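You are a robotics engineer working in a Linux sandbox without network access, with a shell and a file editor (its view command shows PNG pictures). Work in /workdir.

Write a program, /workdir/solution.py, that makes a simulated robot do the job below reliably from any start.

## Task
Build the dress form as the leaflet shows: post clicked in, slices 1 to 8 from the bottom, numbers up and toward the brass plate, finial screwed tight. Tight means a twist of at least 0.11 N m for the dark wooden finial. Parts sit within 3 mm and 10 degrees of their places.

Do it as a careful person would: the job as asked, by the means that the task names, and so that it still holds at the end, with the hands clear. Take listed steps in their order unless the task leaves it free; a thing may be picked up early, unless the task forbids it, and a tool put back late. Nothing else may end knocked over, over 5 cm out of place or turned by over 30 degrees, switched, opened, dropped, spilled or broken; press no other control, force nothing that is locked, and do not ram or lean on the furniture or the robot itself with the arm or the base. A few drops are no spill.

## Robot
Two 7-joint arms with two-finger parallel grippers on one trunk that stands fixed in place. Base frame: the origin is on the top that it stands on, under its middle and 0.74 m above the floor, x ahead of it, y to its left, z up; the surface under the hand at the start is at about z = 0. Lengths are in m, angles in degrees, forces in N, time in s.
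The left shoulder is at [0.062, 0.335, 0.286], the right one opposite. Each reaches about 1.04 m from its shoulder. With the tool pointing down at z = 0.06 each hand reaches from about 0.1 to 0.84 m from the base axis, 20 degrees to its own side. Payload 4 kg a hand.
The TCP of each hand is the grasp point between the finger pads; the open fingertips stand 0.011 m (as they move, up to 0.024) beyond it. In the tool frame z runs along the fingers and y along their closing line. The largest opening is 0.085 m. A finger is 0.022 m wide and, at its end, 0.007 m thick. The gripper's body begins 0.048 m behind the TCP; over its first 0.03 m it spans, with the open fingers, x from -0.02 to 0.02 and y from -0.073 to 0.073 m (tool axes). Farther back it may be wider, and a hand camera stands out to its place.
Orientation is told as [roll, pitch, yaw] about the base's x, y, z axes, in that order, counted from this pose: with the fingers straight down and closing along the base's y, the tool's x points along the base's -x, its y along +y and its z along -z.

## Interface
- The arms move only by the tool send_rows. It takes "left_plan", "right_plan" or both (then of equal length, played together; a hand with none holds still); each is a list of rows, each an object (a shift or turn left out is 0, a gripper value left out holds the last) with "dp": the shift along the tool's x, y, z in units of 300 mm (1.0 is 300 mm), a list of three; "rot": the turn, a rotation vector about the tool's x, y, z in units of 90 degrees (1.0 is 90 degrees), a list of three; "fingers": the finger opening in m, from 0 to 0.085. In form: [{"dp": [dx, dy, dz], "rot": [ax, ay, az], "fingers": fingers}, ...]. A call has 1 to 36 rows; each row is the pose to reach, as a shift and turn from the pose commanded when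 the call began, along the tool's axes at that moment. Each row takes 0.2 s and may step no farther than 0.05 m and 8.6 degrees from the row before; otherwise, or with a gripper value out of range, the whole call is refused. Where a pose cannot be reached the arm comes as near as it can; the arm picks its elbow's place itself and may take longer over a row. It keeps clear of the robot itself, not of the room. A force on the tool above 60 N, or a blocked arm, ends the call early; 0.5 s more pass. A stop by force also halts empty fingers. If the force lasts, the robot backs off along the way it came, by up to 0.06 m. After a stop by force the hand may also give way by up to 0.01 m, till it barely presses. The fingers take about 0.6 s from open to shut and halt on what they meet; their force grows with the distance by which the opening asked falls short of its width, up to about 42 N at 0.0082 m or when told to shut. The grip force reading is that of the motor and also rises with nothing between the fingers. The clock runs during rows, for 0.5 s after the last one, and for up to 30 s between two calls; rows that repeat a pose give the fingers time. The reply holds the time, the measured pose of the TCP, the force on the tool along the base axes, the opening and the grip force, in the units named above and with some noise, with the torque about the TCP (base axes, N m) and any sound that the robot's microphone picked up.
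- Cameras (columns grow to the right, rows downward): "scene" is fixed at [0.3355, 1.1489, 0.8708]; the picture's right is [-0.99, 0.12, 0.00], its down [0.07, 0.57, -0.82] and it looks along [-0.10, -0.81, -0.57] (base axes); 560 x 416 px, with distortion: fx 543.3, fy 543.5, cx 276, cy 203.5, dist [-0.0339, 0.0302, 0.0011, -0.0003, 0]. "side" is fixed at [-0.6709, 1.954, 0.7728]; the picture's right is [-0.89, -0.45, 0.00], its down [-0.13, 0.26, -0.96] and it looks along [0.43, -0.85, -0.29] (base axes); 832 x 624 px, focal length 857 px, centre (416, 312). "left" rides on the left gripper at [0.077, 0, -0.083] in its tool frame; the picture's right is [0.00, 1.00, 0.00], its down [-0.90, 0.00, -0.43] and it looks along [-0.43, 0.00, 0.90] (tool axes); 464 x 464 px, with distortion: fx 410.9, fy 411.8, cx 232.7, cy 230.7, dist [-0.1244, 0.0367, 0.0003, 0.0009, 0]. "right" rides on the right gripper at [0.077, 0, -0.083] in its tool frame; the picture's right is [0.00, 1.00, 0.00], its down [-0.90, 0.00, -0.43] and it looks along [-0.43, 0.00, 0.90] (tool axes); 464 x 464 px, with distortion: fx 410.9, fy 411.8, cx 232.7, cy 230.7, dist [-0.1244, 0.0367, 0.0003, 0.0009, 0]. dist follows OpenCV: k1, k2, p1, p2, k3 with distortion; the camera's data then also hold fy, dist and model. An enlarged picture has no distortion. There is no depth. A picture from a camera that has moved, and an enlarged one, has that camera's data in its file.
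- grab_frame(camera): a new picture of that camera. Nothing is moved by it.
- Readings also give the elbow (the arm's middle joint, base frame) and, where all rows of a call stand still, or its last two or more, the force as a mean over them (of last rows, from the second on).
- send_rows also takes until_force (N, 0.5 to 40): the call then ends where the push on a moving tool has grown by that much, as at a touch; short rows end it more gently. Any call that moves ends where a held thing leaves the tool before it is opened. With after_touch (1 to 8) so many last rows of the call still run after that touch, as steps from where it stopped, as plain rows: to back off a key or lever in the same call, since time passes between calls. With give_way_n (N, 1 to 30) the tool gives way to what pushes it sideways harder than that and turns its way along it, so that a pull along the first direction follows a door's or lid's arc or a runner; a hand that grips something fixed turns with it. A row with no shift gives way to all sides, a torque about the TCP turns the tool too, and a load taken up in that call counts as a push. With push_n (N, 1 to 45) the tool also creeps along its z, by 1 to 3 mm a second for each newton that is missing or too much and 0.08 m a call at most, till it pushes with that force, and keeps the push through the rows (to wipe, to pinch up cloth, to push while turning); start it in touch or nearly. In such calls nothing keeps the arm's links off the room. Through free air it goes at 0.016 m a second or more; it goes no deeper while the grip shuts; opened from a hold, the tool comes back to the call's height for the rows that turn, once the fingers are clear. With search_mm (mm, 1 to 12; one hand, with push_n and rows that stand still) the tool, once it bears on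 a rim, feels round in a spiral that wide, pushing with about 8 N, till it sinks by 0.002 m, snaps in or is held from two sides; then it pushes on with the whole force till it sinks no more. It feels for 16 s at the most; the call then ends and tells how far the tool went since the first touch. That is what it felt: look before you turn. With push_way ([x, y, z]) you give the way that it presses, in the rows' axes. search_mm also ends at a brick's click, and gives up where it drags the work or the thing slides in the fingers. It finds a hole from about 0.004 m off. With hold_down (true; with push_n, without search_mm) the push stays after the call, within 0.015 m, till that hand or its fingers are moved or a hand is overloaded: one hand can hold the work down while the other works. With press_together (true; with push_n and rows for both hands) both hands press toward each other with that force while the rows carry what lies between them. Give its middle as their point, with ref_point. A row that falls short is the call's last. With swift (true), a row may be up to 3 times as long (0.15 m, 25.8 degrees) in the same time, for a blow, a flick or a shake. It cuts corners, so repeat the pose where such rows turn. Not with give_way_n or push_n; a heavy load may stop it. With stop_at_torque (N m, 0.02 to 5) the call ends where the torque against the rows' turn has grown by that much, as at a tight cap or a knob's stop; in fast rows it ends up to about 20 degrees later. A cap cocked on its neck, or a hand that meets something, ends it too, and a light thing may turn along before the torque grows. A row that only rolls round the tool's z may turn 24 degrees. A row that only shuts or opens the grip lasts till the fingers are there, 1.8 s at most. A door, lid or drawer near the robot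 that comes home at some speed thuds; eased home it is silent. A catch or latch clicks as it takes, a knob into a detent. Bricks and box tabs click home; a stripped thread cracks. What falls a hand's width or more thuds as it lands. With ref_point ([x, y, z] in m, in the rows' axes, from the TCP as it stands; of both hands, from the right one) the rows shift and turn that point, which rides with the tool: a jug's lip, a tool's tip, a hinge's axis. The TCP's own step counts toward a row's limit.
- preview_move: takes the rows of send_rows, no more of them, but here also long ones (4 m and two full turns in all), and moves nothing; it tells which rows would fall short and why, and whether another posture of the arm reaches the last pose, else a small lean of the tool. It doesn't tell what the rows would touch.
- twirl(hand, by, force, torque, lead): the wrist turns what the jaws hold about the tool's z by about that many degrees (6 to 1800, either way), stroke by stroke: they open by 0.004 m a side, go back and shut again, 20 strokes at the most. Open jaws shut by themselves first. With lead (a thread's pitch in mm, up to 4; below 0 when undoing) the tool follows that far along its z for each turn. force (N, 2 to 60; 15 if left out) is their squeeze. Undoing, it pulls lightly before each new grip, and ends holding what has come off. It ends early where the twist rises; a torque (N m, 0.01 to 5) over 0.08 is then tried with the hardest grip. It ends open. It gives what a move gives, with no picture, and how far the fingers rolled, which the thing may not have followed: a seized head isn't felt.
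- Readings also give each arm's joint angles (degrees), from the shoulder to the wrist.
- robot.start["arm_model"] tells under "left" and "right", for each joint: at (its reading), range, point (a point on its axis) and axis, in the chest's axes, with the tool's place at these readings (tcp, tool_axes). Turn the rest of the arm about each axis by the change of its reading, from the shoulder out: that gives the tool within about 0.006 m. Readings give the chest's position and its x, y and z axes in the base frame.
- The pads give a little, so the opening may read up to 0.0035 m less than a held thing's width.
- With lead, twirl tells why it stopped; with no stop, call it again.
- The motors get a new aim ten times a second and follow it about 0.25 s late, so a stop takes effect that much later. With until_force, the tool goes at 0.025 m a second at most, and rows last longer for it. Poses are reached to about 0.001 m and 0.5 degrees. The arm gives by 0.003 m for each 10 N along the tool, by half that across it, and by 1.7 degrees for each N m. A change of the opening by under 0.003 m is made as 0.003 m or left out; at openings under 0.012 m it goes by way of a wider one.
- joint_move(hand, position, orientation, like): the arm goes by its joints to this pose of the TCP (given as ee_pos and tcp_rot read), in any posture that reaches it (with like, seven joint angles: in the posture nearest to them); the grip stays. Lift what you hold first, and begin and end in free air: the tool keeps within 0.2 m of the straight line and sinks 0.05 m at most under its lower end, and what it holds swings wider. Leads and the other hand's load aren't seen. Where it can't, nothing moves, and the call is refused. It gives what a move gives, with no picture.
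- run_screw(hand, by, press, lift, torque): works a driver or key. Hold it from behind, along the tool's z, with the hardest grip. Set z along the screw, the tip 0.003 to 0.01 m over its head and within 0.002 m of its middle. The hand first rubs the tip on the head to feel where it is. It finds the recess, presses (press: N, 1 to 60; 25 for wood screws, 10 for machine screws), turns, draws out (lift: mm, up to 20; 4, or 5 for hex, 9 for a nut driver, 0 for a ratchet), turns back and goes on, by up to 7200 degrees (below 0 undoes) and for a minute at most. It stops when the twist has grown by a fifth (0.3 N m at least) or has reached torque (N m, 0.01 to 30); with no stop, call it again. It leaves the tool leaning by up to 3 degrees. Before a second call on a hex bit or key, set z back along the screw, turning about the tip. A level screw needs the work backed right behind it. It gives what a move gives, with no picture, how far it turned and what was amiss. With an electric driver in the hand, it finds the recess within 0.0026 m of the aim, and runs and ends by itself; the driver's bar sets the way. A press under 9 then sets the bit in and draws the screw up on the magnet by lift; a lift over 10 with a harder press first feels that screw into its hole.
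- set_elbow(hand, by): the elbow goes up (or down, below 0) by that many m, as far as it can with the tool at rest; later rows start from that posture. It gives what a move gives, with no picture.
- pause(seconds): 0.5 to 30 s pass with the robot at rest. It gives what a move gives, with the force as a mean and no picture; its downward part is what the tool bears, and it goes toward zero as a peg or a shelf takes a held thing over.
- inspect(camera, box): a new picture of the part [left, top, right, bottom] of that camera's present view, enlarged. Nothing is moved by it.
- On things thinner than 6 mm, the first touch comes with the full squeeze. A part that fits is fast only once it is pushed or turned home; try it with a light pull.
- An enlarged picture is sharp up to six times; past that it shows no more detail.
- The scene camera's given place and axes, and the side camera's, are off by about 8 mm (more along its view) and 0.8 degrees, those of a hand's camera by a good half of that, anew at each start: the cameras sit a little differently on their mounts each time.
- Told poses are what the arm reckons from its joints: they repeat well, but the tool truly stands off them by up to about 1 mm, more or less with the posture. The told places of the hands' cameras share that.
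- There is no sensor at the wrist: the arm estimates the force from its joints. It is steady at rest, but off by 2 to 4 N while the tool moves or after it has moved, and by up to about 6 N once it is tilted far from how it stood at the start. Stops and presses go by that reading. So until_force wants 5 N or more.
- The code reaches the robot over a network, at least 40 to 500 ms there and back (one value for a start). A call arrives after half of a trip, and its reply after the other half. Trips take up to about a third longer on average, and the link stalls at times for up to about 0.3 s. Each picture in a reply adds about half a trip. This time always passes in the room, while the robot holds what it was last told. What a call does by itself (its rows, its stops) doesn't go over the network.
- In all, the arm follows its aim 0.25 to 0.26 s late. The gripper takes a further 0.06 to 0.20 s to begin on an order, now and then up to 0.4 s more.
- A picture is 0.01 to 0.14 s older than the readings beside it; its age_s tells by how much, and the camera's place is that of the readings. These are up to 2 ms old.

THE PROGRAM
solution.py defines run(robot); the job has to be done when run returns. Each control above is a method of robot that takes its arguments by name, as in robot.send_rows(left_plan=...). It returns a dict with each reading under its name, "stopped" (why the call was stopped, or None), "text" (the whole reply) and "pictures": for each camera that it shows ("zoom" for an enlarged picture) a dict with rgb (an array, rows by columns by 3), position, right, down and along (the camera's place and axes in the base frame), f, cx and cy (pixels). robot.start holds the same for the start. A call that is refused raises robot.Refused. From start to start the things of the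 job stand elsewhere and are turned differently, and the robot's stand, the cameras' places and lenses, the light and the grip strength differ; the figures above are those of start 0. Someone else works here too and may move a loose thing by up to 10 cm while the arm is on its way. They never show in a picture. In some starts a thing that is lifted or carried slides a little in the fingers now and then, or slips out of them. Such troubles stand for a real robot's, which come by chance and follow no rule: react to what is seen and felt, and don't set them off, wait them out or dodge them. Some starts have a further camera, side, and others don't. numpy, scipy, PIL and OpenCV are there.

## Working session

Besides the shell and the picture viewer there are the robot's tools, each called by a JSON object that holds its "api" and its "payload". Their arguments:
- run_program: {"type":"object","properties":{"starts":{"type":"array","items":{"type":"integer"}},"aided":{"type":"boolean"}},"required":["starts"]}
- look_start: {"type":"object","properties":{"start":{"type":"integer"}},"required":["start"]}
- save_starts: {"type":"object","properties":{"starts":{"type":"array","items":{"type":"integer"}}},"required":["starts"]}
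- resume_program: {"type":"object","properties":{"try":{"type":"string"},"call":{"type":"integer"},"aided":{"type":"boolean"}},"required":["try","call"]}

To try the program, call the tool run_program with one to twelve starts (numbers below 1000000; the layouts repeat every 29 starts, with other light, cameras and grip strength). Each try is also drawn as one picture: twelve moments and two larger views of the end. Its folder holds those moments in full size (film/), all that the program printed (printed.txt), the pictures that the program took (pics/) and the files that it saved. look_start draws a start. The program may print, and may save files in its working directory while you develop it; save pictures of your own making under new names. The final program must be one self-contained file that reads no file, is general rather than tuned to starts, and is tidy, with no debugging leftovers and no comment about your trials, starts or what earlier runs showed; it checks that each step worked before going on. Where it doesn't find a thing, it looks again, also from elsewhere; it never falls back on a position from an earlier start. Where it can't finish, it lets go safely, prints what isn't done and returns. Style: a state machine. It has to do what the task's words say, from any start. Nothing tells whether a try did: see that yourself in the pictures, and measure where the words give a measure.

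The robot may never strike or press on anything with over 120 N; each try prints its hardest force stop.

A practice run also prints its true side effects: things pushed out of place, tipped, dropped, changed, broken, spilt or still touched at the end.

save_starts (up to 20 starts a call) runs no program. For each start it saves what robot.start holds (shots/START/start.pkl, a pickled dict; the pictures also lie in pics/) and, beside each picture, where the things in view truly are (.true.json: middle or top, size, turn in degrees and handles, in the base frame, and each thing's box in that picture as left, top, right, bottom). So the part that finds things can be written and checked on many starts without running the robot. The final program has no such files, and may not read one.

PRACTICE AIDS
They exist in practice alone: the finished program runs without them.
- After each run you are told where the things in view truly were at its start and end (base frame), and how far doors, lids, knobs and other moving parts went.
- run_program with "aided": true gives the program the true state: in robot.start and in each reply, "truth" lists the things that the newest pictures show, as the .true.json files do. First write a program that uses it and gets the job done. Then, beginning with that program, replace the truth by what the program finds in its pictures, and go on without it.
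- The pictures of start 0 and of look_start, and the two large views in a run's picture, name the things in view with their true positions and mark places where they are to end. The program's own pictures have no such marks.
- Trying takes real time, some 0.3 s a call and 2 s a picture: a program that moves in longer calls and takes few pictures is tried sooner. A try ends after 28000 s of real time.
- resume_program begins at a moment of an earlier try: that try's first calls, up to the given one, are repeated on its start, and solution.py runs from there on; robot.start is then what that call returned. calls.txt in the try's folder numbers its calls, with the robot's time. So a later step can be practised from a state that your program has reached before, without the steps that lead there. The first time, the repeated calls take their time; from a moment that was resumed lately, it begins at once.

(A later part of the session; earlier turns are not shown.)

```bash
cd /workdir && cat src/k_job.py
```

```text
# --------------------------------------------------------------------------------------------------------------
# The job, as a state machine: each state does one step, checks it, and returns the next state
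# --------------------------------------------------------------------------------------------------------------

TOUCH, BEARING = 7.0, 15.0
SQUEEZE = 0.009
PUSHES = (18, 25, 32, 39, 45, 45)
TWIST, MOST_TURNING, LAST_TURN = 0.14, 2700, 12
FINIAL_HOLD = 0.0324
PLAIN_POSTURE = (0, 20, 0, 90, 0, 70, 0)  # Near to these joint angles the shoulder keeps still while the wrist rolls.
MOST_TROUBLES, MOST_RESTS = 12, 6

# Where to try for a hole (mm), along the camera's view, in which it judges less well, and across it.
PROBES = sorted(((0.5 * i, 0.8 * j) for i in range(-7, 8) for j in range(-2, 3) if (i + j) % 2 == 0),
                key=lambda probe: np.hypot(probe[0] / 2, probe[1]))[:21]

# How a held part may have slid (mm) and tipped (degrees) between the pads.
SLIPS = [(0, 0), (4, 0), (-4, 0), (8, 0), (-8, 0), (12, 0), (6, 12), (6, -12), (16, 0), (14, 12), (14, -12)]


def without_spin(old, body):
    """The body's pose, turned about its own axis so as to be as like the old pose as it can be."""
    return pose(swing_onto(old[:3, 2], body.pose[:3, 2]) @ old[:3, :3], body.pose[:3, 3])


class Job:
    def __init__(self, robot):
        self.crew = Crew(robot)
        self.table, self.planner = self.crew.table, Planner(self.crew)
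        self.name, self.plan, self.arm = 'post', None, self.crew.right
        self.on_part = self.width = self.squeezed_to = self.seated = None
        self.troubles, self.rests, self.searches = dict.fromkeys(SEATS, 0), 0, 0
        self.last_seen = np.array([0.37, 0.1])
        self.form_in_doubt = self.tight = False

    def run(self, state):
        while state:
            snapshot(self, state)  # DEV
            try:
                state = state()
            except Trouble as trouble:
                print(f'{self.name}: {trouble}')
                log('TROUBLE', self.name, trouble)  # DEV
                self.troubles[self.name] += 1
                state = self.recover if self.troubles[self.name] < MOST_TROUBLES else self.give_up

    @property
    def shape(self):
        return SHAPES[self.name]

    @property
    def held(self):
        return Body(self.shape, self.arm.tool @ inverse(self.on_part))

    @property
    def holding(self):
        return self.on_part is not None and self.arm.opening > self.squeezed_to + 3 * MM

    @property
    def clicked(self):
        return any(re.search('snap|click', sound) for sound in self.arm.link.sounds)

    def close_up(self, body):
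        return self.arm.camera.shoot(body.middle, np.linalg.norm(body.shape.half[[0, 2]]) + 0.012)

    def hold(self, on_part):
        """Note how the hand holds the part; None when it is empty."""
        self.on_part, self.arm.load = on_part, np.zeros((0, 4))
        if on_part is not None:
            points = apply(inverse(on_part), self.shape.points[::len(self.shape.points) // 60])
            self.arm.load = np.column_stack([points, np.full(len(points), 2 * MM)])

    def check_hold(self):
        if not self.holding:
            raise Trouble('it slipped out of the fingers')

    def look_in_hand(self, covers=()):
        """Measure how the part lies in the fingers."""
        self.check_hold()
        tool, shape = self.arm.tool, POST_END if self.name == 'post' else self.shape
        before, pads = Body(shape, self.held.pose), tool @ pose(place=(0, 0, 0.012))
        play = (0.002, 0.0005, 0.002, 0.5, 4, 0.5) if self.name == 'post' else (0.004, 0.001, 0.004, 4, 8, 4)
        picture, fits = self.close_up(before), []
        for slide, tip in SLIPS:
            tipped = pads @ pose(turn(Y, tip)) @ inverse(pads) @ before.pose
            body = Body(shape, shifted(tipped, -slide * MM * before.pose[:3, 2]))
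            fits.append(fit(body, [picture], play, NARROWING[1:], covers, about=pads))
            if body.match > 0.75:
                break
        body = fit(max(fits, key=lambda body: body.match), [picture], play, NARROWING[3:], covers, about=pads)
        log('in hand', round(body.match, 2), (body.middle - before.middle) @ tool[:3, :3] * 1000, rotation_vector((inverse(before.pose) @ body.pose)[:3, :3]))  # DEV
        seen_as('hand', picture, body)  # DEV
        if body.match < 0.4:
            raise Trouble('it is not seen in the fingers')
        self.hold(inverse(without_spin(before.pose, body) if self.name in ROUND else body.pose) @ tool)

    def sink(self, goal, step, force=TOUCH):
        """Go gently straight to the goal, or to a touch before it. Returns how far above it the hand is."""
        self.arm.glide(goal, step=step, until_force=force)
        return self.arm.tool[2, 3] - goal[2, 3]

    def let_go(self):
        self.arm.grip(max(self.width + RELEASE + MM, 0.02))
        self.hold(None)

    def seen_at(self, frame, within=8 * MM):
        """The part as the hand's camera sees it close to that pose on the form, or None."""
        expected = Body(self.shape, frame)
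        picture, covers = self.close_up(expected), [body for body in self.table.form if body.shape is not self.shape]
        sureness, body = find_seated(self.name, frame, picture, covers)
        seen_as('seated', picture, body)  # DEV
        log('SEATED', self.name, round(body.match, 2), round(sureness, 2), (body.middle - expected.middle) * 1000, rotation_vector((inverse(frame) @ body.pose)[:3, :3]))  # DEV
        there = body.match > 0.5 and sureness > 0.35 and np.linalg.norm(body.middle - expected.middle) < within
        return body if there else None

    # The states

    def look_around(self):
        """Calibrate each camera, and survey the table on its side."""
        crew, table = self.crew, self.table
        for self.arm in (crew.right, crew.left):
            if not self.arm.calibrated:
                crew.calibrate(self.arm)
                log('cal', self.arm.name, self.arm.camera.correction[:3, 3], rotation_vector(self.arm.camera.correction[:3, :3]), table.foot.pose[:3, 3])  # DEV
            if not table.leaflet:
                crew.find_leaflet(self.arm)
            if self.arm.name in table.unseen:
                crew.survey(self.arm, np.array([0.37, table.middle + 0.24 * self.arm.side]), 70 * self.arm.side)
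                del table.unseen[self.arm.name]
        table.unseen.clear()
        return self.choose

    def choose(self):
        """Plan the next carry of the part whose turn it is."""
        waiting = [name for name in SEATS if name not in self.table.built]
        if self.form_in_doubt:
            return self.check_form
        if not waiting:
            return self.finish if self.tight else self.screw_on
        self.name = waiting[0]
        if self.name not in self.table.loose:
            return self.search
        body = self.table.loose[self.name]
        self.last_seen = body.middle[:2]
        self.plan = self.planner.plan(self.name, body) or self.planner.out_of_corner(self.name, body)
        if not self.plan and self.troubles[self.name] > 1 and self.rests < MOST_RESTS:
            return self.slide
        if not self.plan or (self.plan.rest is not None and self.rests >= MOST_RESTS):
            del self.table.loose[self.name]
            raise Trouble('there is no way to take it')
        self.arm = self.plan.arm
        log('PLAN', self.name, self.arm.name, 'lean', round(np.degrees(np.arctan2(self.plan.grasp.on_part[2, 0], -self.plan.grasp.on_part[2, 2]))), 'cost', round(self.plan.cost), 'rest', None if self.plan.rest is None else self.plan.rest[:3, 3], self.plan.grasp.on_part[:3, 3] * 1000, self.plan.grasp.opening)  # DEV
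        return self.approach

    def search(self):
        """Look for the part: where it last was, then all over the table from changing sides, and then on the form."""
        table = self.table
        places = [(0.37, 0.24), (0.37, -0.24), (0.3, 0), (0.4, 0.45), (0.4, -0.45), (0.18, 0.15), (0.18, -0.15)]
        places = [np.array([x, table.middle + y]) for x, y in places]
        places = [self.last_seen] + sorted(places, key=lambda place: np.linalg.norm(place - self.last_seen))
        for place in places:
            self.searches += 1
            self.arm = self.crew.nearest(place)
            with suppress(NoWay):
                self.crew.survey(self.arm, place, self.arm.side * (70, 0, -60, 110)[self.searches % 4])
            if self.name in table.loose:
                return self.choose
        table.forget_parts()
        self.form_in_doubt = True
        raise Trouble('it was not found')

    def slide(self):
        """Drag a part that the fingers cannot get round to where it has more room."""
        paths = self.planner.slides(self.name, self.table.loose[self.name])
        self.rests += 1
        if not paths:
            del self.table.loose[self.name]
            raise Trouble('it is hemmed in')
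        arm = self.arm = self.crew.nearest(self.last_seen)
        arm.grip(0)
        _, start, end = paths[self.crew.travel(arm, paths)]
        del self.table.loose[self.name]
        arm.glide(shifted(start, 0.025 * Z))
        if self.sink(shifted(start, -5 * MM * Z), 0.003) < 15 * MM:
            arm.press(shifted(arm.aim, (end - start)[:3, 3]), TOUCH, step=0.004)
        arm.glide(shifted(arm.aim, HOVER * Z), opening=0.06)
        self.last_seen = end[:2, 3]
        return self.search

    def approach(self):
        """Go over the part, and see that it still lies where it did."""
        table, arm, grasp = self.table, self.arm, self.plan.grasp
        known = table.loose[self.name]
        self.planner.tried.append((self.name, grasp.tool))
        arm.grip(grasp.opening)
        self.crew.travel(arm, [[backed(grasp.tool, HOVER), grasp.tool]])
        picture, covers = self.close_up(known), table.bodies(self.name)
        tilting = 0.02 if self.name == 'post' else 5
        body = Body(self.shape, known.pose)
        for rising, reaches in ((0.0005, NARROWING), (0.0001, NARROWING[3:])):
            table.settle(fit(body, [picture], (0.01, 0.01, rising, tilting, tilting, 10), reaches, covers))
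        seen_as('look', picture, body)  # DEV
        change = (body.pose if self.name.startswith('slice') else without_spin(known.pose, body)) @ inverse(known.pose)
        log('look', round(body.match, 2), (body.middle - known.middle) * 1000, rotation_vector(change[:3, :3]), 'tilt', round(body.tilt))  # DEV
        table.loose[self.name], grasp.tool = body, change @ grasp.tool
        off = np.linalg.norm(body.middle - known.middle) > 6 * MM
        if body.match < (0.7 if off else 0.5):
            del table.loose[self.name]
        if off or self.name not in table.loose:
            raise Trouble('it does not lie where it did')
        return self.take

    def take(self):
        """Close the fingers on the part and lift it."""
        arm, grasp, taper = self.arm, self.plan.grasp, self.shape.taper
        del self.table.loose[self.name]
        arm.glide(backed(grasp.tool, 0.04))
        reached = self.sink(grasp.tool, 0.005) < 2.5 * MM
        self.squeezed_to = grasp.width - taper / 2 - SQUEEZE if self.name != 'post' else 0
        if reached:
            arm.grip(self.squeezed_to)
        if not (reached and -4 * MM - 0.6 * taper < arm.opening - grasp.width < 3 * MM):
            arm.grip(grasp.opening)
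            arm.glide(backed(grasp.tool, HOVER))
            raise Trouble('the fingers did not get hold of it')
        self.width = arm.opening
        self.hold(grasp.on_part)
        arm.glide(shifted(grasp.tool, 0.01 * Z), shifted(grasp.tool, HOVER * Z), step=0.012)
        self.check_hold()
        if self.plan.rest is None:
            self.look_in_hand()
            return self.carry
        self.rests += 1
        return self.put_down

    def put_down(self):
        """Put the part down on its rest, or else back where it lay, to take it anew."""
        table, arm, grasp = self.table, self.arm, self.plan.grasp
        tool = grasp.tool if self.plan.rest is None else self.plan.rest @ grasp.on_part
        self.crew.travel(arm, [self.planner.rest_path(tool)])
        self.last_seen = tool[:2, 3]
        self.check_hold()
        with suppress(Trouble):
            self.look_in_hand()
        points = apply(tool @ inverse(self.on_part), self.shape.points)
        tool = shifted(tool, (table.floor(points, -3 * MM) - points[:, 2]).max(initial=0) * Z)
        arm.glide(shifted(tool, 0.012 * Z))
        self.sink(shifted(tool, -0.5 * MM * Z), 0.002)
        body = table.settled(self.name, self.held)
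        self.let_go()
        arm.glide(backed(arm.aim, HOVER))
        picture = self.close_up(body)
        fit(body, [picture], (0.02, 0.02, 0.001, 0.5, 0.5, 20), covers=table.bodies())
        log('put down', round(body.match, 2), body.middle, body.tilt)  # DEV
        seen_as('rest', picture, body)  # DEV
        if body.match > 0.6:
            table.loose[self.name] = table.settle(body)
        return self.choose

    def carry(self):
        """Bring the part to the form, and see exactly where the post's tip, or the foot's slot, is."""
        table, arm, name = self.table, self.arm, self.name
        goals = seat_poses(name, table.seat(name))
        costs = self.planner.goal_costs(name, [Grasp(arm.tool, self.on_part, self.width, 0, 0)], goals, 4 * MM)[0]
        if not np.isfinite(costs.min()) or abs((self.on_part - self.plan.grasp.on_part)[2, 3]) > 0.011:
            raise Trouble('it has shifted too far in the fingers')
        goals = goals[costs <= costs.min() + 30]
        seated = goals[self.crew.travel(arm, [self.planner.seat_path(name, goal, self.on_part) for goal in goals])]
        self.look_in_hand(table.form)
        self.form_in_doubt, foot = True, table.foot
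        if name == 'post':
            picture = arm.camera.shoot(foot.middle, 0.07)
            seen = fit(Body(foot.shape, foot.pose), [picture], (0.005, 0.005, 2e-4, 0.05, 0.05, 3), covers=[self.held])
        else:
            picture = arm.camera.shoot(apply(foot.pose, (0, 0, POST_TOP - 0.011)), 0.028)
            seen = find_post_top(picture, foot.pose, table.built, self.held)
        stands = pose(turn(Z, heading(seen.pose[:3, 0])), np.append(seen.middle[:2], foot.pose[2, 3]))
        seen_as('top', picture, seen)  # DEV
        log('top', round(seen.match, 2), (stands - foot.pose)[:3, 3] * 1000, round(heading((inverse(foot.pose) @ stands)[:3, 0]), 1))  # DEV
        if seen.match < 0.5:
            raise Trouble('the form is not seen where it stood')
        self.seated = stands @ inverse(foot.pose) @ seated
        foot.pose = between(foot.pose, stands, 0.5)
        return self.click_in if name == 'post' else self.thread

    def over(self, top, height, offset=(0, 0, 0)):
        """The tool pose that holds the part as on its seat, but with its underside that far over the top."""
        return shifted(self.seated @ self.on_part, (top + height - SEATS[self.name]) * Z + offset)

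    def feel_in(self, top, depth):
        """Lower the part by the depth past the top; where it bears on the rim, lift it and try again close by."""
        aside = unit((self.seated @ self.on_part)[:3, 1] * (1, 1, 0))
        self.arm.glide(self.over(top, OVER_TIP))
        for ahead, side in PROBES:
            offset = MM * (ahead * np.cross(aside, Z) + side * aside)
            self.look_in_hand(self.table.form)
            self.arm.glide(self.over(top, 0.006, offset), self.over(top, 0.0025, offset), step=0.008)
            if self.sink(self.over(top, -depth, offset), 0.0015) < 2 * MM:
                self.seated = shifted(self.seated, offset)
                return
            log('blocked at', self.held.pose[:3, 3], offset)  # DEV
            self.arm.glide(self.over(top, 0.008, offset), step=0.01)
        raise Trouble('it does not go in')

    def click_in(self):
        """Bring the tenon into the foot's slot, and push, harder and harder, till it is heard to click."""
        arm = self.arm
        arm.link.sounds.clear()
        self.feel_in(SHAPES['foot'].height, 0.012)
        self.sink(self.over(SEATS['post'], 0), 0.002)
        for force in PUSHES:
            arm.press(arm.aim, force, rest=8)
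            if self.clicked:
                log('snap at', force, self.held.pose[:3, 3])  # DEV
                return self.leave
        arm.glide(shifted(arm.aim, -0.015 * Z), arm.aim, step=MM)
        if not self.clicked:
            raise Trouble('it did not click in')
        return self.leave

    def thread(self):
        """Lower the part over the post's tip and down to its seat."""
        seat = SEATS[self.name]
        self.feel_in(POST_TOP, min(0.03, POST_TOP - seat))
        for _ in range(3):
            if self.sink(self.over(seat, -MM), 0.005) < 7 * MM:
                return self.leave
            log('jammed at', self.held.pose[:3, 3])  # DEV
            self.look_in_hand(self.table.form)
            self.arm.glide(self.over(self.held.pose[2, 3], 2 * MM), step=0.003)
        raise Trouble('it does not go down the post')

    def leave(self):
        """Let go, draw back, and see that the part sits on its seat."""
        self.let_go()
        self.arm.glide(withdrawn(self.arm.aim), step=0.015)
        self.last_seen = self.seated[:2, 3]
        if not self.seen_at(self.seated):
            raise Trouble('it is not seen on its seat')
        self.form_in_doubt = False
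        return self.tick_off

    def tick_off(self):
        self.table.built.append(self.name)
        self.rests = 0
        return self.choose

    def check_form(self):
        """After a trouble at the form, see where it stands."""
        table, name = self.table, self.name
        self.form_in_doubt = False
        self.arm = self.crew.find_form()
        log('form at', table.foot.pose[:3, 3], heading(table.foot.pose[:3, 0]), table.foot.match)  # DEV
        if name not in table.missing():
            return self.choose
        if name == 'post':
            return self.tick_off if self.clicked else self.choose
        return self.check_seat

    def check_seat(self):
        """Look down on the form from close by, from two sides: the part may have come to its seat after all."""
        seat = self.table.seat(self.name)
        front, distance = heading(seat[:3, :3] @ PLATE), POST_TOP - SEATS[self.name] + 0.2
        for _ in range(2):
            self.searches += 1
            with suppress(NoWay):
                self.crew.look_from(self.arm, seat[:3, 3], distance, front + (0, 60, -60)[self.searches % 3], 25)
                if self.seen_at(seat):
                    return self.tick_off
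        return self.choose

    def screw_on(self):
        """Take the finial from straight above, and run it down the thread."""
        arm, seat = self.arm, self.table.seat('finial')
        tools = [seat @ pose(hand_axes(azimuth, 0), FINIAL_HOLD * Z) for azimuth in range(0, 360, 30)]
        arm.grip(0.045)
        tool = tools[self.crew.travel(arm, [[withdrawn(tool)] for tool in tools], PLAIN_POSTURE)]
        self.form_in_doubt = True
        finial = self.seen_at(seat) or self.seen_at(shifted(seat, -THREAD_LENGTH * Z))
        if not finial:
            self.table.built.remove('finial')
            raise Trouble('it is not seen on the post')
        self.seated = pose(seat[:3, :3], np.append(finial.middle[:2], seat[2, 3] - THREAD_LENGTH))
        if self.sink(shifted(tool, finial.middle - Body(self.shape, seat).middle), 0.005) > 2.5 * MM:
            raise Trouble('the fingers do not get round it')
        arm.twirl(MOST_TURNING, TWIST)
        return self.tighten

    def tighten(self):
        """Turn the finial on a little, bearing down so that the form cannot follow, and try that it takes the twist."""
        arm = self.arm
        arm.grip(0)
        taut = arm.opening > 0.02
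        if taut:
            arm.press(arm.aim, BEARING, rest=4)
            arm.press(arm.aim @ pose(turn(Z, LAST_TURN)), BEARING, rest=3)
            arm.grip(0.04)
            taut = arm.twirl(30, TWIST)
        arm.grip(0.045)
        arm.glide(withdrawn(arm.aim), step=0.015)
        if not (taut and self.seen_at(self.seated, within=4 * MM)):
            raise Trouble('it is not screwed down tight')
        self.tight = True
        return self.finish

    def recover(self):
        """Get clear of the form, and put back what the hand holds."""
        table, arm = self.table, self.arm
        if self.on_part is not None and not self.holding:
            self.last_seen = arm.tool[:2, 3]
            self.let_go()
        if self.on_part is None:
            return self.look_around if table.unseen else self.choose
        part = self.held.pose
        if np.linalg.norm((part - table.foot.pose)[:2, 3]) < 0.02:
            top = SHAPES['foot'].height if self.name == 'post' else POST_TOP
            self.sink(shifted(arm.aim, max(top + OVER_TIP - part[2, 3], 0) * Z), 0.005, 15)
        self.plan.rest = None
        return self.put_down

    def finish(self):
        self.crew.clear_away()
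        print('The dress form is built.')

    def give_up(self):
        """Let go safely, and tell what is not done."""
        for step in (self.recover, self.put_down, self.let_go):
            with suppress(Trouble):
                if self.on_part is not None:
                    step()
        self.crew.clear_away()
        undone = [name for name in SEATS if name not in self.table.built] + ['tightening the finial'] * (not self.tight)
        print('Not done:', ', '.join(undone))


def run(robot):
    robot = Spy(robot)  # DEV
    job = Job(robot)
    job.run(job.look_around)
```

```bash
cd /workdir && cat src/j_planning.py src/c_arm.py
```

```text
# --------------------------------------------------------------------------------------------------------------
# Planning: how to take a part, and where to bring it
# --------------------------------------------------------------------------------------------------------------

PAD_WIDTH, PAD_LENGTH, PAD_THICKNESS = 0.022, 0.0375, 0.0075
TIP_ROOM = 1.5 * MM
HOVER, RELEASE, SLIDE = 0.07, 0.009, 0.05
OVER_TIP = 0.02
GOOD_ENOUGH, DETOUR = 200, 120

# The stretches of each part's axis (mm) that the pads may bear on, each with what it costs to choose it.
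HOLDS = {name: [(0, SHAPES[name].height / MM, 0)] for name in SEATS}
HOLDS.update(post=[(62, 78, 0), (87, 103, 5), (112, 128, 25), (137, 153, 60)], sleeve=[(8, 28, 0)],
             finial=[(16.4, 28.4, 0), (0, 12, 80)])

# What each degree of lean costs on the slices that taper so much that a pad's corner may squeeze them out.
SLIPPERY = {'slice 7': 3, 'slice 8': 6}


@dataclass(eq=False)
class Grasp:
    """A tool pose on a part: where the part lies, and in the part's own frame."""
    tool: np.ndarray
    on_part: np.ndarray
    width: float
    opening: float
    cost: float


@dataclass
class Plan:
    """One carry of a part, to its seat or to a rest on the table from which it can be taken better."""
    arm: Arm
    grasp: Grasp
    rest: np.ndarray | None
    cost: float


def about_middle(shape, axes):
    return pose(axes, shape.middle - axes @ shape.middle)


def slanting_axis(shape):
    """A frame for gripping a tapering slice, rolled so that the slopes which the two pads meet are more alike."""
    below, above = shape.rings[1:3].mean(axis=1)
    return pose(swing_onto(Z, Z + unit(above - below)), below)


def handy_pose(name, body):
    """The pose to plan with: a round part has its y level, and a lying post is rolled as the jaws will roll it."""
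    frame, level = body.pose.copy(), axes_along(body.pose[:3, 2], Z)
    if name in ROUND:
        frame[:3, :3] = level
    elif name == 'post' and body.tilt > 45:
        frame[:3, :3] = level @ turn(Z, 90 * round(heading(level.T @ frame[:3, 0]) / 90))
    return frame


def upward(tools):
    """The way up that lies in the plane of the pads."""
    closing = tools[..., :3, 1]
    return unit(Z - closing * closing[..., 2:])


def backed(tools, distance):
    """The tool poses that far back on the way in, which comes half from above and half along the fingers."""
    moved = tools.copy()
    moved[..., :3, 3] += distance * unit(upward(tools) - tools[..., :3, 2])
    return moved


def withdrawn(tools):
    return tools @ pose(place=(0, 0, -HOVER))


def pad_cover(tools, line, tip):
    """How much of the line of points the pads cover, for each tool pose."""
    local = np.einsum('nji,nkj->nki', tools[:, :3, :3], line - tools[:, None, :3, 3])
    inside = np.minimum(PAD_WIDTH / 2 - np.abs(local[..., 0]),
                        PAD_LENGTH / 2 - np.abs(local[..., 2] - tip + PAD_LENGTH / 2))
    return np.clip(0.4 + inside / (6 * MM), 0, 1).mean(axis=1)


def sameness(tool, other):
    """From 1 for two tool poses that put the fingers in the same places, to 0 for unlike ones."""
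    if np.linalg.norm((tool - other)[:3, 3]) > 0.025:
        return 0.0
    closing = angle_between(tool[:3, 1], other[:3, 1])
    return max(1 - max(min(closing, 180 - closing), angle_between(tool[:3, 2], other[:3, 2])) / 45, 0.0)


def seat_poses(name, seat):
    """All poses in which the part sits rightly on its seat."""
    yaws = np.arange(0, 360, 20) if name in ROUND else (0, 180) if name == 'post' else (0,)
    flips = (0, 180) if name in REVERSIBLE else (0,)
    return np.array([seat @ about_middle(SHAPES[name], turn(Z, yaw) @ turn(Y, flip)) for yaw in yaws for flip in flips])


def suits_seat(name, on_part):
    """The camera has to see the post's tenon, the finial's stem, and down on the disc."""
    lean = np.degrees(np.arctan2(on_part[2, 0], -on_part[2, 2]))
    low, high = {'finial': (-52, 8), 'post': (-53, -20), 'disc': (-12, 48)}.get(name, (-52, 72))
    return low < lean < high or (name in REVERSIBLE and low < (lean % 360) - 180 < high)


def rest_tilts(name):
    """The tilts at which a part may be put down, the most useful first; a slanting slice settles flat."""
    if name.startswith('slice'):
        return (0,), (40, -40, 60, -60), (180,)
    return ((93, -93),) if name == 'post' else ((0, 180) if name in REVERSIBLE else (0,), (92, -92))


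def lookout(name, seated, on_part, top):
    """The tool pose, over the form and turned as for the seat, from which the camera sees past the part to the top."""
    tool = seated @ on_part
    tool = shifted(tool, (top[2] + OVER_TIP - apply(seated, SHAPES[name].rings)[..., 2].min()) * Z)
    if name == 'post':
        return shifted(tool, 0.015 * Z - 0.07 * unit(tool[:3, 2] * (1, 1, 0)) + 0.035 * tool[:3, 1])
    sights = apply(inverse(on_part), SHAPES[name].rings) - CAMERA_PLACE
    ray = tool[:3, :3] @ turn(Y, np.degrees(np.arctan2(sights[..., 0], sights[..., 2])).max() + 11) @ Z
    eye = apply(tool, CAMERA_PLACE)
    return shifted(tool, top - eye + ray * (eye[2] - top[2]) / ray[2] if ray[2] < -0.5 else 0.03 * Z)


class Planner:
    def __init__(self, crew):
        self.crew, self.table = crew, crew.table
        self.tried = []

    def crowding(self, name, tools, opening, slack=0.0):
        """What each tool pose costs for coming close to things; it is infinite where the hand would touch."""
        if not len(tools):
            return np.zeros(0)
        balls = hand_balls(opening)
        balls[:, 3] += 0.5 * MM + 0.04 * (tip_reach(opening) - balls[:, 2])
        beside = ball_gaps(tools, balls, self.table.hindrances(name) + MAST)
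        below = ball_gaps(tools, balls, self.table.supports())
        return np.where(np.minimum(beside, below) > -slack, 8000 * np.maximum(0.005 - beside, 0), np.inf)

    def bare_grasps(self, name, frame, stretch, azimuths):
        """Tool poses that bring the pads on a stretch of the part's axis, clear of the floor; their costs and width."""
        shape, (low, high, extra) = SHAPES[name], stretch
        heights = np.linspace(low, high, 9) * MM
        block = min(shape.blocks, key=lambda block: abs(block.frame[2, 3] - heights[4]) - block.half[2])
        width = 2 * block.half[0 if azimuths[0] == 90 else 1]
        frame = frame @ (slanting_axis(shape) if name in SLIPPERY else pose(place=block.frame[:3, 3] * (1, 1, 0)))
        line, tip = apply(frame, heights[:, None] * Z), tip_reach(width)
        axes = (frame[:3, :3] @ hand_axes(np.array(azimuths)[:, None], np.arange(-180, 180, 5)[None])).reshape(-1, 3, 3)
        axes = axes[(axes[:, 2, 2] < -0.15) & (np.abs(axes[:, 2, 1]) < 0.5)]
        corners = np.array(list(itertools.product((-PAD_WIDTH / 2, PAD_WIDTH / 2), (-1, 1), [tip])))
        corners[:, 1] *= width / 2 + PAD_THICKNESS + 4 * MM
        tools = []
        for depth, spare in itertools.product((3, 8, 13), (0, 2, 5)):
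            tool = np.tile(np.eye(4), (len(axes), 1, 1))
            tool[:, :3, :3], tool[:, :3, 3] = axes, line[4] - (tip - depth * MM) * axes[:, :, 2]
            ends = np.einsum('nij,kj->nki', axes, corners) + tool[:, None, :3, 3]
            lack = (self.table.floor(ends) + TIP_ROOM - ends[..., 2]).max(axis=1, initial=0) + spare * MM
            tool[:, :3, 3] += upward(tool) * (lack / upward(tool)[:, 2])[:, None]
            tools.append(tool)
        tools = np.concatenate(tools)
        cover = pad_cover(tools, line, tip)
        cost = extra + 120 * (1 - cover) + 60 * np.abs(tools[:, 2, 1]) + 15 * (1 + tools[:, 2, 2])
        leans = np.degrees(np.arccos(np.clip(-tools[:, :3, 2] @ frame[:3, 2], -1, 1)))
        cost += SLIPPERY.get(name, 0) * np.maximum(leans - 20, 0) * (frame[2, 2] > 0.5)
        return tools[cover > 0.35], cost[cover > 0.35], width

    def grasps(self, name, body):
        """The ways to take the part that keep clear of all else, the cheapest first."""
        frame, found = handy_pose(name, body), []
        itself = Body(body.shape, frame).solids
        sides = [np.arange(0, 360, 20)] if name in ROUND else [(0, 180), (90, 270)] if name == 'post' else [(0, 180)]
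        for stretch, azimuths in itertools.product(HOLDS[name], sides):
            tools, cost, width = self.bare_grasps(name, frame, stretch, azimuths)
            cost += self.crowding(name, tools, width)
            cost[ball_gaps(tools, hand_balls(width + 4 * MM + body.shape.taper / 2), itself) < 0] = np.inf
            for spread, extra in ((0.016, 0), (0.008, 15)):
                opening, rating = max(width, 0.014) + spread, cost + extra
                for back in (0, 0.012, 0.03):
                    clear = np.flatnonzero(np.isfinite(rating))
                    way = backed(tools[clear], back)
                    rating[clear] += self.crowding(name, way, opening) / 2
                    rating[clear[ball_gaps(way, hand_balls(opening), itself) < 2 * MM]] = np.inf
                for tool, price in zip(tools[np.isfinite(rating)], rating[np.isfinite(rating)]):
                    on_part = inverse(frame) @ tool
                    if name in ROUND:
                        on_part = pose(turn(Z, 90 - heading(on_part[:3, 1]))) @ on_part
                    price += 150 * sum(sameness(tool, old) for part, old in self.tried if part == name)
                    found.append(Grasp(tool, on_part, width, opening, price))
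                cost = np.where(rating < cost + extra + 8, np.inf, cost)
        return sorted(found, key=lambda grasp: grasp.cost)

    def seat_path(self, name, seated, on_part):
        """Lookout, over the form, on the seat, and drawn back."""
        tool = seated @ on_part
        top = apply(self.table.foot.pose, (0, 0, SHAPES['foot'].height if name == 'post' else POST_TOP))
        return [lookout(name, seated, on_part, top), shifted(tool, (top[2] - SEATS[name]) * Z), tool, withdrawn(tool)]

    @staticmethod
    def rest_path(tool):
        return [shifted(tool, HOVER * Z), tool, backed(tool, HOVER)]

    def goal_costs(self, name, grasps, goals, slack=0.0):
        """What it costs the hand to bring the part to each goal pose with each grasp: [grasp, goal]."""
        costs = np.full((len(grasps), len(goals)), np.inf)
        for width in {grasp.width for grasp in grasps}:
            rows = [row for row, grasp in enumerate(grasps) if grasp.width == width]
            tools = (goals @ np.array([grasps[row].on_part for row in rows])[:, None]).reshape(-1, 4, 4)
            cost = np.where(tools[:, 2, 2] < 0.1, 0.0, np.inf)
            for opening in (width, width + RELEASE):
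                cost[np.isfinite(cost)] += self.crowding(name, tools[np.isfinite(cost)], opening, slack) / 2
            costs[rows] = cost.reshape(len(rows), -1)
        return costs

    def posture_costs(self, arm, name, paths):
        solids = self.table.solids(name) + self.crew.other(arm).parked_solids
        return arm.rate_postures(np.array(paths), solids)[0].min(axis=1) if paths else np.zeros(0)

    def carries(self, name, grasps, goals, goal_path, most):
        """The plans that take the part to one of the goals, the cheapest first; only the most likely are tried."""
        alike = {}
        for grasp in grasps:
            alike.setdefault((grasp.width, *np.round(grasp.on_part[:3].ravel(), 3) + 0.0), grasp)
        costs = dict(zip(alike, self.goal_costs(name, list(alike.values()), goals)))
        rated = [(grasp, (grasp.width, *np.round(grasp.on_part[:3].ravel(), 3) + 0.0)) for grasp in grasps]
        chosen = {}
        for grasp, key in sorted(rated, key=lambda entry: entry[0].cost + costs[entry[1]].min()):
            if np.isfinite(costs[key].min()):
                roughly = np.round(np.append(grasp.tool[:3, :3], 5 * grasp.tool[:3, 3]), 1) + 0.0
                chosen.setdefault(tuple(roughly), (grasp, key))
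        chosen, plans = list(chosen.values())[:400], []
        for arm in self.crew.arms:
            picks = self.posture_costs(arm, name, [[backed(g.tool, HOVER), g.tool] for g, _ in chosen])
            order = np.argsort(picks + [grasp.cost + costs[key].min() for grasp, key in chosen])
            known = {}
            for pick, (grasp, key) in ((picks[index], chosen[index]) for index in order if np.isfinite(picks[index])):
                usable = np.flatnonzero(np.isfinite(costs[key]))
                if key not in known and sum(map(len, known.values())) < most:
                    paths = [goal_path(name, goals[i], grasp.on_part) for i in usable]
                    known[key] = self.posture_costs(arm, name, paths)
                plans += [Plan(arm, grasp, goals[i], grasp.cost + pick + costs[key][i] + place)
                          for i, place in zip(usable, known.get(key, [])) if np.isfinite(place)]
        return sorted(plans, key=lambda plan: plan.cost)

    def plan(self, name, body, rests=2):
        """The next carry of a part on its way to its seat, with so many rests between at the most; or None."""
        grasps = self.grasps(name, body)
        final = [grasp for grasp in grasps if suits_seat(name, grasp.on_part)]
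        direct = self.carries(name, final, seat_poses(name, self.table.seat(name)), self.seat_path, 150)
        options = [Plan(plan.arm, plan.grasp, None, plan.cost) for plan in direct[:1]]
        if rests and not (options and options[0].cost < GOOD_ENOUGH):
            for further, tilts in enumerate(rest_tilts(name)):
                options += self.by_way_of_rest(name, grasps, tilts, min(further, rests - 1))
                if options:
                    break
        return min(options, key=lambda plan: plan.cost, default=None)

    def to_free_spot(self, name, grasps, attitudes):
        """The plans that put the part down at a roomy place in one of the attitudes, turned any way."""
        shape, solids = SHAPES[name], self.table.hindrances(name)
        goals = [resting(shape, turn(Z, yaw) @ axes, spot, spot[2]).pose
                 for spot in self.table.free_spots(name, 4) for yaw in range(0, 360, 30) for axes in attitudes]
        goals = np.array([goal for goal in goals if distances(apply(goal, shape.points[::9]), solids).min() > 0.01])
        if not len(goals):
            return []
        return self.carries(name, grasps[:900], goals, lambda _, rest, on_part: self.rest_path(rest @ on_part), 500)

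    def out_of_corner(self, name, body):
        """A plan that only gets the part to where there is more room, as it lies; or None."""
        return next(iter(self.to_free_spot(name, self.grasps(name, body), [handy_pose(name, body)[:3, :3]])), None)

    def slides(self, name, body):
        """The paths (above, on, moved) on which the shut fingertips can drag a hemmed-in part to more room."""
        table, points = self.table, apply(body.pose, body.shape.points[::5])
        solids = table.hindrances(name) + table.foot.solids + MAST + [arm.kinematics.column for arm in self.crew.arms]
        ways = direction(np.arange(0, 360, 15))[:, None] * np.linspace(0, SLIDE, 9)[:, None]
        moved = points + ways[:, :, None]
        room, sunk = distances(moved, solids).min(axis=2), (table.floor(moved, 0) - moved[..., 2]).max(axis=2)
        free = (room > np.minimum(room[:, :1], 4 * MM) - MM) & (sunk < np.maximum(sunk[:, :1], 0) + 2 * MM)
        gain = np.cumprod(free, axis=1) * (room - room[:, :1])
        if gain.max() < 5 * MM:
            return []
        way, top = ways.reshape(-1, 3)[gain.argmax()], points[points[:, 2] > points[:, 2].max() - 3 * MM].mean(axis=0)
        axes = hand_axes(np.arange(0, 360, 30)[:, None], np.array([0, -20, 20])[None]).reshape(-1, 3, 3)
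        tools = np.array([pose(tool_axes, top - tip_reach(0) * tool_axes[:, 2]) for tool_axes in axes])
        clear = self.crowding(name, tools, 0) + self.crowding(name, shifted(tools, way), 0)
        return [[shifted(tool, HOVER * Z), tool, shifted(tool, way)] for tool in tools[clear < clear.min() + 20]]

    def by_way_of_rest(self, name, grasps, tilts, rests):
        attitudes = [turn(Y, tilt) @ turn(Z, roll) for tilt in tilts for roll in ((0, 90) if name == 'post' else (0,))]
        options, tried = [], []
        for plan in self.to_free_spot(name, grasps, attitudes):
            body = self.table.settled(name, Body(SHAPES[name], plan.rest))
            look = np.append(body.middle, body.pose[:3, 2] if name in ROUND else body.pose[:3, :3])
            if len(options) < 3 and len(tried) < 10 and all(np.abs(look - old).max() > 0.1 for old in tried):
                tried.append(look)
                onward = self.plan(name, body, rests)
                if onward:
                    options.append(Plan(plan.arm, plan.grasp, plan.rest, plan.cost + onward.cost / 2 + DETOUR))
        return options

# --------------------------------------------------------------------------------------------------------------
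# Moving an arm and taking its pictures
# --------------------------------------------------------------------------------------------------------------

ROADMAPS = ((0.03, 120), (0.016, 120), (0.014, 10))  # The room to keep, and how many random postures to draw.
PRESSING_LEAD = 4  # Millimetres a turn; more than the thread's pitch, so that the hand bears down on the form.
GIVE = (1, 1, 2)  # How the arm yields along the tool's axes; a push aimed that much aside comes out straight.


class Link:
    """The robot's controls, the newest readings, and the sounds heard so far."""

    def __init__(self, robot):
        self.robot, self.readings, self.sounds = robot, robot.start, []

    def call(self, control, **arguments):
        try:
            reply = getattr(self.robot, control)(**arguments)
        except self.robot.Refused as refusal:
            raise Refusal(f'{control} was refused: {refusal}') from None
        if 'left_ee_pos' in reply:
            self.readings = reply
        self.sounds += re.findall('heard: (.*)', reply.get('text', ''))
        return reply


class Arm:
    def __init__(self, link, name):
        start = link.readings
        self.link, self.name, self.side = link, name, 1 if name == 'left' else -1
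        self.kinematics = Kinematics(start['arm_model'][name],
                                     pose(np.array(start['chest axes']).T, start['chest position']))
        self.camera = Camera(self)
        self.aim = self.tool
        self.load, self.random = np.zeros((0, 4)), np.random.default_rng(0)
        self.parked, self.parked_solids, self.calibrated, self.trail = False, [], False, []

    def reading(self, what):
        return np.array(self.link.readings[f'{self.name}_{what}'])

    @property
    def tool(self):
        swing = Rotation.from_euler('xyz', self.reading('tcp_rot'), degrees=True).as_matrix()
        return pose(swing @ TOOL_DOWN, self.reading('ee_pos'))

    @property
    def joints(self):
        return self.reading('joint angles')

    @property
    def opening(self):
        return float(self.reading('width'))

    @property
    def balls(self):
        return np.vstack([hand_balls(self.opening), self.load])

    def glide(self, *goals, step=0.03, opening=None, rest=0, **options):
        """Go through the poses along straight lines. Returns the reply."""
        frames, last = [], self.aim
        for goal in goals:
            swing = np.linalg.norm(rotation_vector(last[:3, :3].T @ goal[:3, :3]))
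            count = int(np.ceil(max(np.linalg.norm(goal[:3, 3] - last[:3, 3]) / step, swing / 8, 1)))
            frames += [between(last, goal, (i + 1) / count) for i in range(count)]
            last = goal
        frames += [last] * rest
        self.parked = False
        for first in range(0, len(frames), 36):
            chunk, rows = frames[first:first + 36], []
            for frame in chunk:
                change = inverse(self.aim) @ frame
                shift, swing = change[:3, 3] / 0.3, rotation_vector(change[:3, :3]) / 90
                rows.append({'dp': shift.tolist(), 'rot': swing.tolist()})
                if opening is not None:
                    rows[-1]['fingers'] = float(np.clip(opening, 0, WIDEST))
            reply = self.link.call('send_rows', **{f'{self.name}_plan': rows}, **options)
            fell_short = 'out of reach' in reply['text']
            self.aim = self.tool if reply['stopped'] or fell_short or 'push_n' in options else chunk[-1]
            if fell_short:
                raise NoWay(f'the {self.name} hand fell short of its goal')
            if reply['stopped']:
                break
        return reply

    def press(self, goal, force, **options):
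        """Go to the goal, or stay there, while pushing straight down with that force."""
        return self.glide(goal, push_n=force, push_way=unit(-self.aim[2, :3] * GIVE).tolist(), **options)

    def grip(self, opening):
        return self.glide(self.aim, opening=opening)

    def twirl(self, by, twist):
        """Screw on what is between the fingers, by so many degrees at the most. Tells whether it took the twist."""
        while by >= 30:
            reply = self.link.call('twirl', hand=self.name, by=min(by, 540), force=20, torque=twist, lead=PRESSING_LEAD)
            start, self.aim, rolled = self.aim, self.tool, reply['fingers rolled']
            if reply['stopped'] and 'twist' not in reply['stopped']:
                break
            wound = self.joints[6] * (self.kinematics.axes[6] @ self.kinematics.tool[:3, 2])
            upright = swing_onto(self.aim[:3, 2], start[:3, 2]) @ self.aim[:3, :3] @ turn(Z, -wound)
            self.glide(pose(upright, start[:3, 3] - THREAD_PITCH * rolled / 360 * Z))
            if reply['stopped']:
                return True
            by -= max(rolled, 90)
        return False

    def gaps(self, joints, solids, balls):
        tool, links = self.kinematics.gaps(joints, solids)
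        return np.minimum(links, ball_gaps(tool, balls, solids + MAST + [self.kinematics.column]))

    def rate_postures(self, paths, solids):
        """For each straight-line path [path, frame]: the cost of each posture that can follow it, and its joints."""
        joints = self.kinematics.postures(paths.reshape(-1, 4, 4)).reshape(*paths.shape[:2], -1, 7)
        jumps = np.abs(np.diff(joints, axis=1)).max(axis=(1, 3), initial=0)
        usable = np.isfinite(joints).all(axis=(1, 3)) & (jumps < 70)
        cost = np.full(usable.shape, np.inf)
        chosen = joints.transpose(0, 2, 1, 3)[usable]
        if len(chosen):
            gap = self.kinematics.gaps(chosen.reshape(-1, 7), solids)[1].reshape(chosen.shape[:2]).min(axis=1)
            slack = self.kinematics.slack(chosen).min(axis=1)
            straight = np.abs(chosen[..., [3, 5]]).min(axis=(1, 2))
            swivel = np.repeat(SWIVELS, 4)[np.nonzero(usable)[1]]
            twisted = np.maximum(np.abs(chosen[:, 0, [0, 2, 4]]) - 90, 0).sum(axis=1)
            rating = (0.5 * np.abs(swivel) + 4 * np.maximum(22 - slack, 0) + 1500 * np.maximum(0.06 - gap, 0)
                      + 3 * np.maximum(30 - straight, 0) + twisted)
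            cost[usable] = np.where(gap > LINK_MARGIN, rating, np.inf)
        return cost, joints[:, 0]

    def travel(self, paths, solids, like=None):
        """Go round the solids to the beginning of whichever of the paths suits the arm best. Returns its index."""
        paths = np.array(paths)
        cost, joints = self.rate_postures(paths, solids)
        change = np.abs(np.nan_to_num(joints) - (self.joints if like is None else like))
        cost += 0.35 * change.max(axis=-1) + 0.05 * change.sum(axis=-1)
        cost[ball_gaps(paths[:, 0], self.balls, solids) < 0.004] = np.inf
        for roadmap, flat in itertools.product(ROADMAPS, np.argsort(cost, axis=None)[:5]):
            index, way = np.unravel_index(flat, cost.shape)
            route = self.route(joints[index, way], solids, *roadmap) if np.isfinite(cost[index, way]) else None
            if route is not None:
                self.trail = (self.trail + route[:-1])[-10:]
                self.follow(route, paths[index, 0])
                return int(index)
        raise NoWay(f'no clear way for the {self.name} arm')

    def route(self, goal, solids, margin, count):
        """The shortest chain of postures to the goal whose legs are clear, from the arm's trail and random ones."""
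        start, balls, limits = self.joints, self.balls, self.kinematics.limits
        ends = np.array([start, goal])
        end_gaps = self.gaps(ends, solids, balls)

        def roomy(steps):
            needed = end_gaps - 0.004 + 0.001 * np.abs(steps[:, None] - ends).max(axis=2)
            return (self.gaps(steps, solids, balls) >= np.minimum(needed.min(axis=1), margin)).all()

        def clear(a, b):
            steps = np.linspace(a, b, int(np.abs(b - a).max() / 2) + 2)
            return roomy(steps[::6]) and roomy(steps)

        def scattered(about, spread):
            postures = about + spread * self.random.normal(size=(len(spread), 7))
            return np.clip(postures, limits[:, 0] + JOINT_MARGIN, limits[:, 1] - JOINT_MARGIN)

        def way_out(posture):
            for _ in range(7):
                steps = scattered(posture, np.full((60, 1), 2.5))
                posture = steps[self.gaps(steps, solids, balls).argmax()]
                yield posture

        if clear(start, goal):
            return [start, goal]
        shares, spread = self.random.uniform(-0.1, 1.1, (500, 1)), self.random.uniform(6, 35, (500, 1))
        nodes = scattered(start + shares * (goal - start), spread)
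        nodes = nodes[self.gaps(nodes, solids, balls) > margin + 0.02][:count]
        nodes = np.vstack([start, goal, *way_out(start), *way_out(goal), *self.trail, nodes])
        length = 8 + np.linalg.norm(nodes[:, None] - nodes, axis=2) ** 1.15
        known = set()
        for _ in range(400):
            cost, before = dijkstra(length, indices=0, return_predecessors=True)
            if not np.isfinite(cost[1]):
                break
            chain = [1]
            while chain[0] != 0:
                chain.insert(0, before[chain[0]])
            for leg in zip(chain, chain[1:]):
                if leg not in known and not clear(*nodes[list(leg)]):
                    length[leg] = length[leg[::-1]] = np.inf
                    break
                known.add(leg)
            else:
                return list(nodes[chain])
        return None

    def follow(self, route, goal):
        """Go along the route in hops that stay close to straight lines; a short one that is refused goes by rows."""
        legs = list(zip(route, route[1:]))
        while legs:
            a, b = legs.pop(0)
            frames = self.kinematics.forward(np.linspace(a, b, 9))[0]
            track, end = frames[:, :3, 3], frames[-1] if legs else goal
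            bulge = np.linalg.norm(track - np.linspace(track[0], track[-1], 9), axis=1).max()
            straight = bulge < 0.1 and track[:, 2].min() > track[[0, -1], 2].min() - 0.025
            if straight and self.hop(end, b):
                continue
            if np.abs(b - a).max() > 16:
                legs[:0] = [(a, (a + b) / 2), ((a + b) / 2, b)]
            else:
                self.check_stop(self.glide(frames[4], end))

    def check_stop(self, reply):
        if reply['stopped']:
            raise Trouble(f'the {self.name} arm was stopped on its way: {reply["stopped"]}')

    def hop(self, goal, joints):
        """Go to the pose by the joints. Tells whether the robot took the move."""
        angles = Rotation.from_matrix(goal[:3, :3] @ TOOL_DOWN).as_euler('xyz', degrees=True)
        try:
            reply = self.link.call('joint_move', hand=self.name, position=goal[:3, 3].tolist(),
                                   orientation=angles.tolist(), like=joints.tolist())
        except Refusal:
            return False
        self.aim, self.parked = self.tool if reply['stopped'] else goal, False
        self.check_stop(reply)
        return True
```

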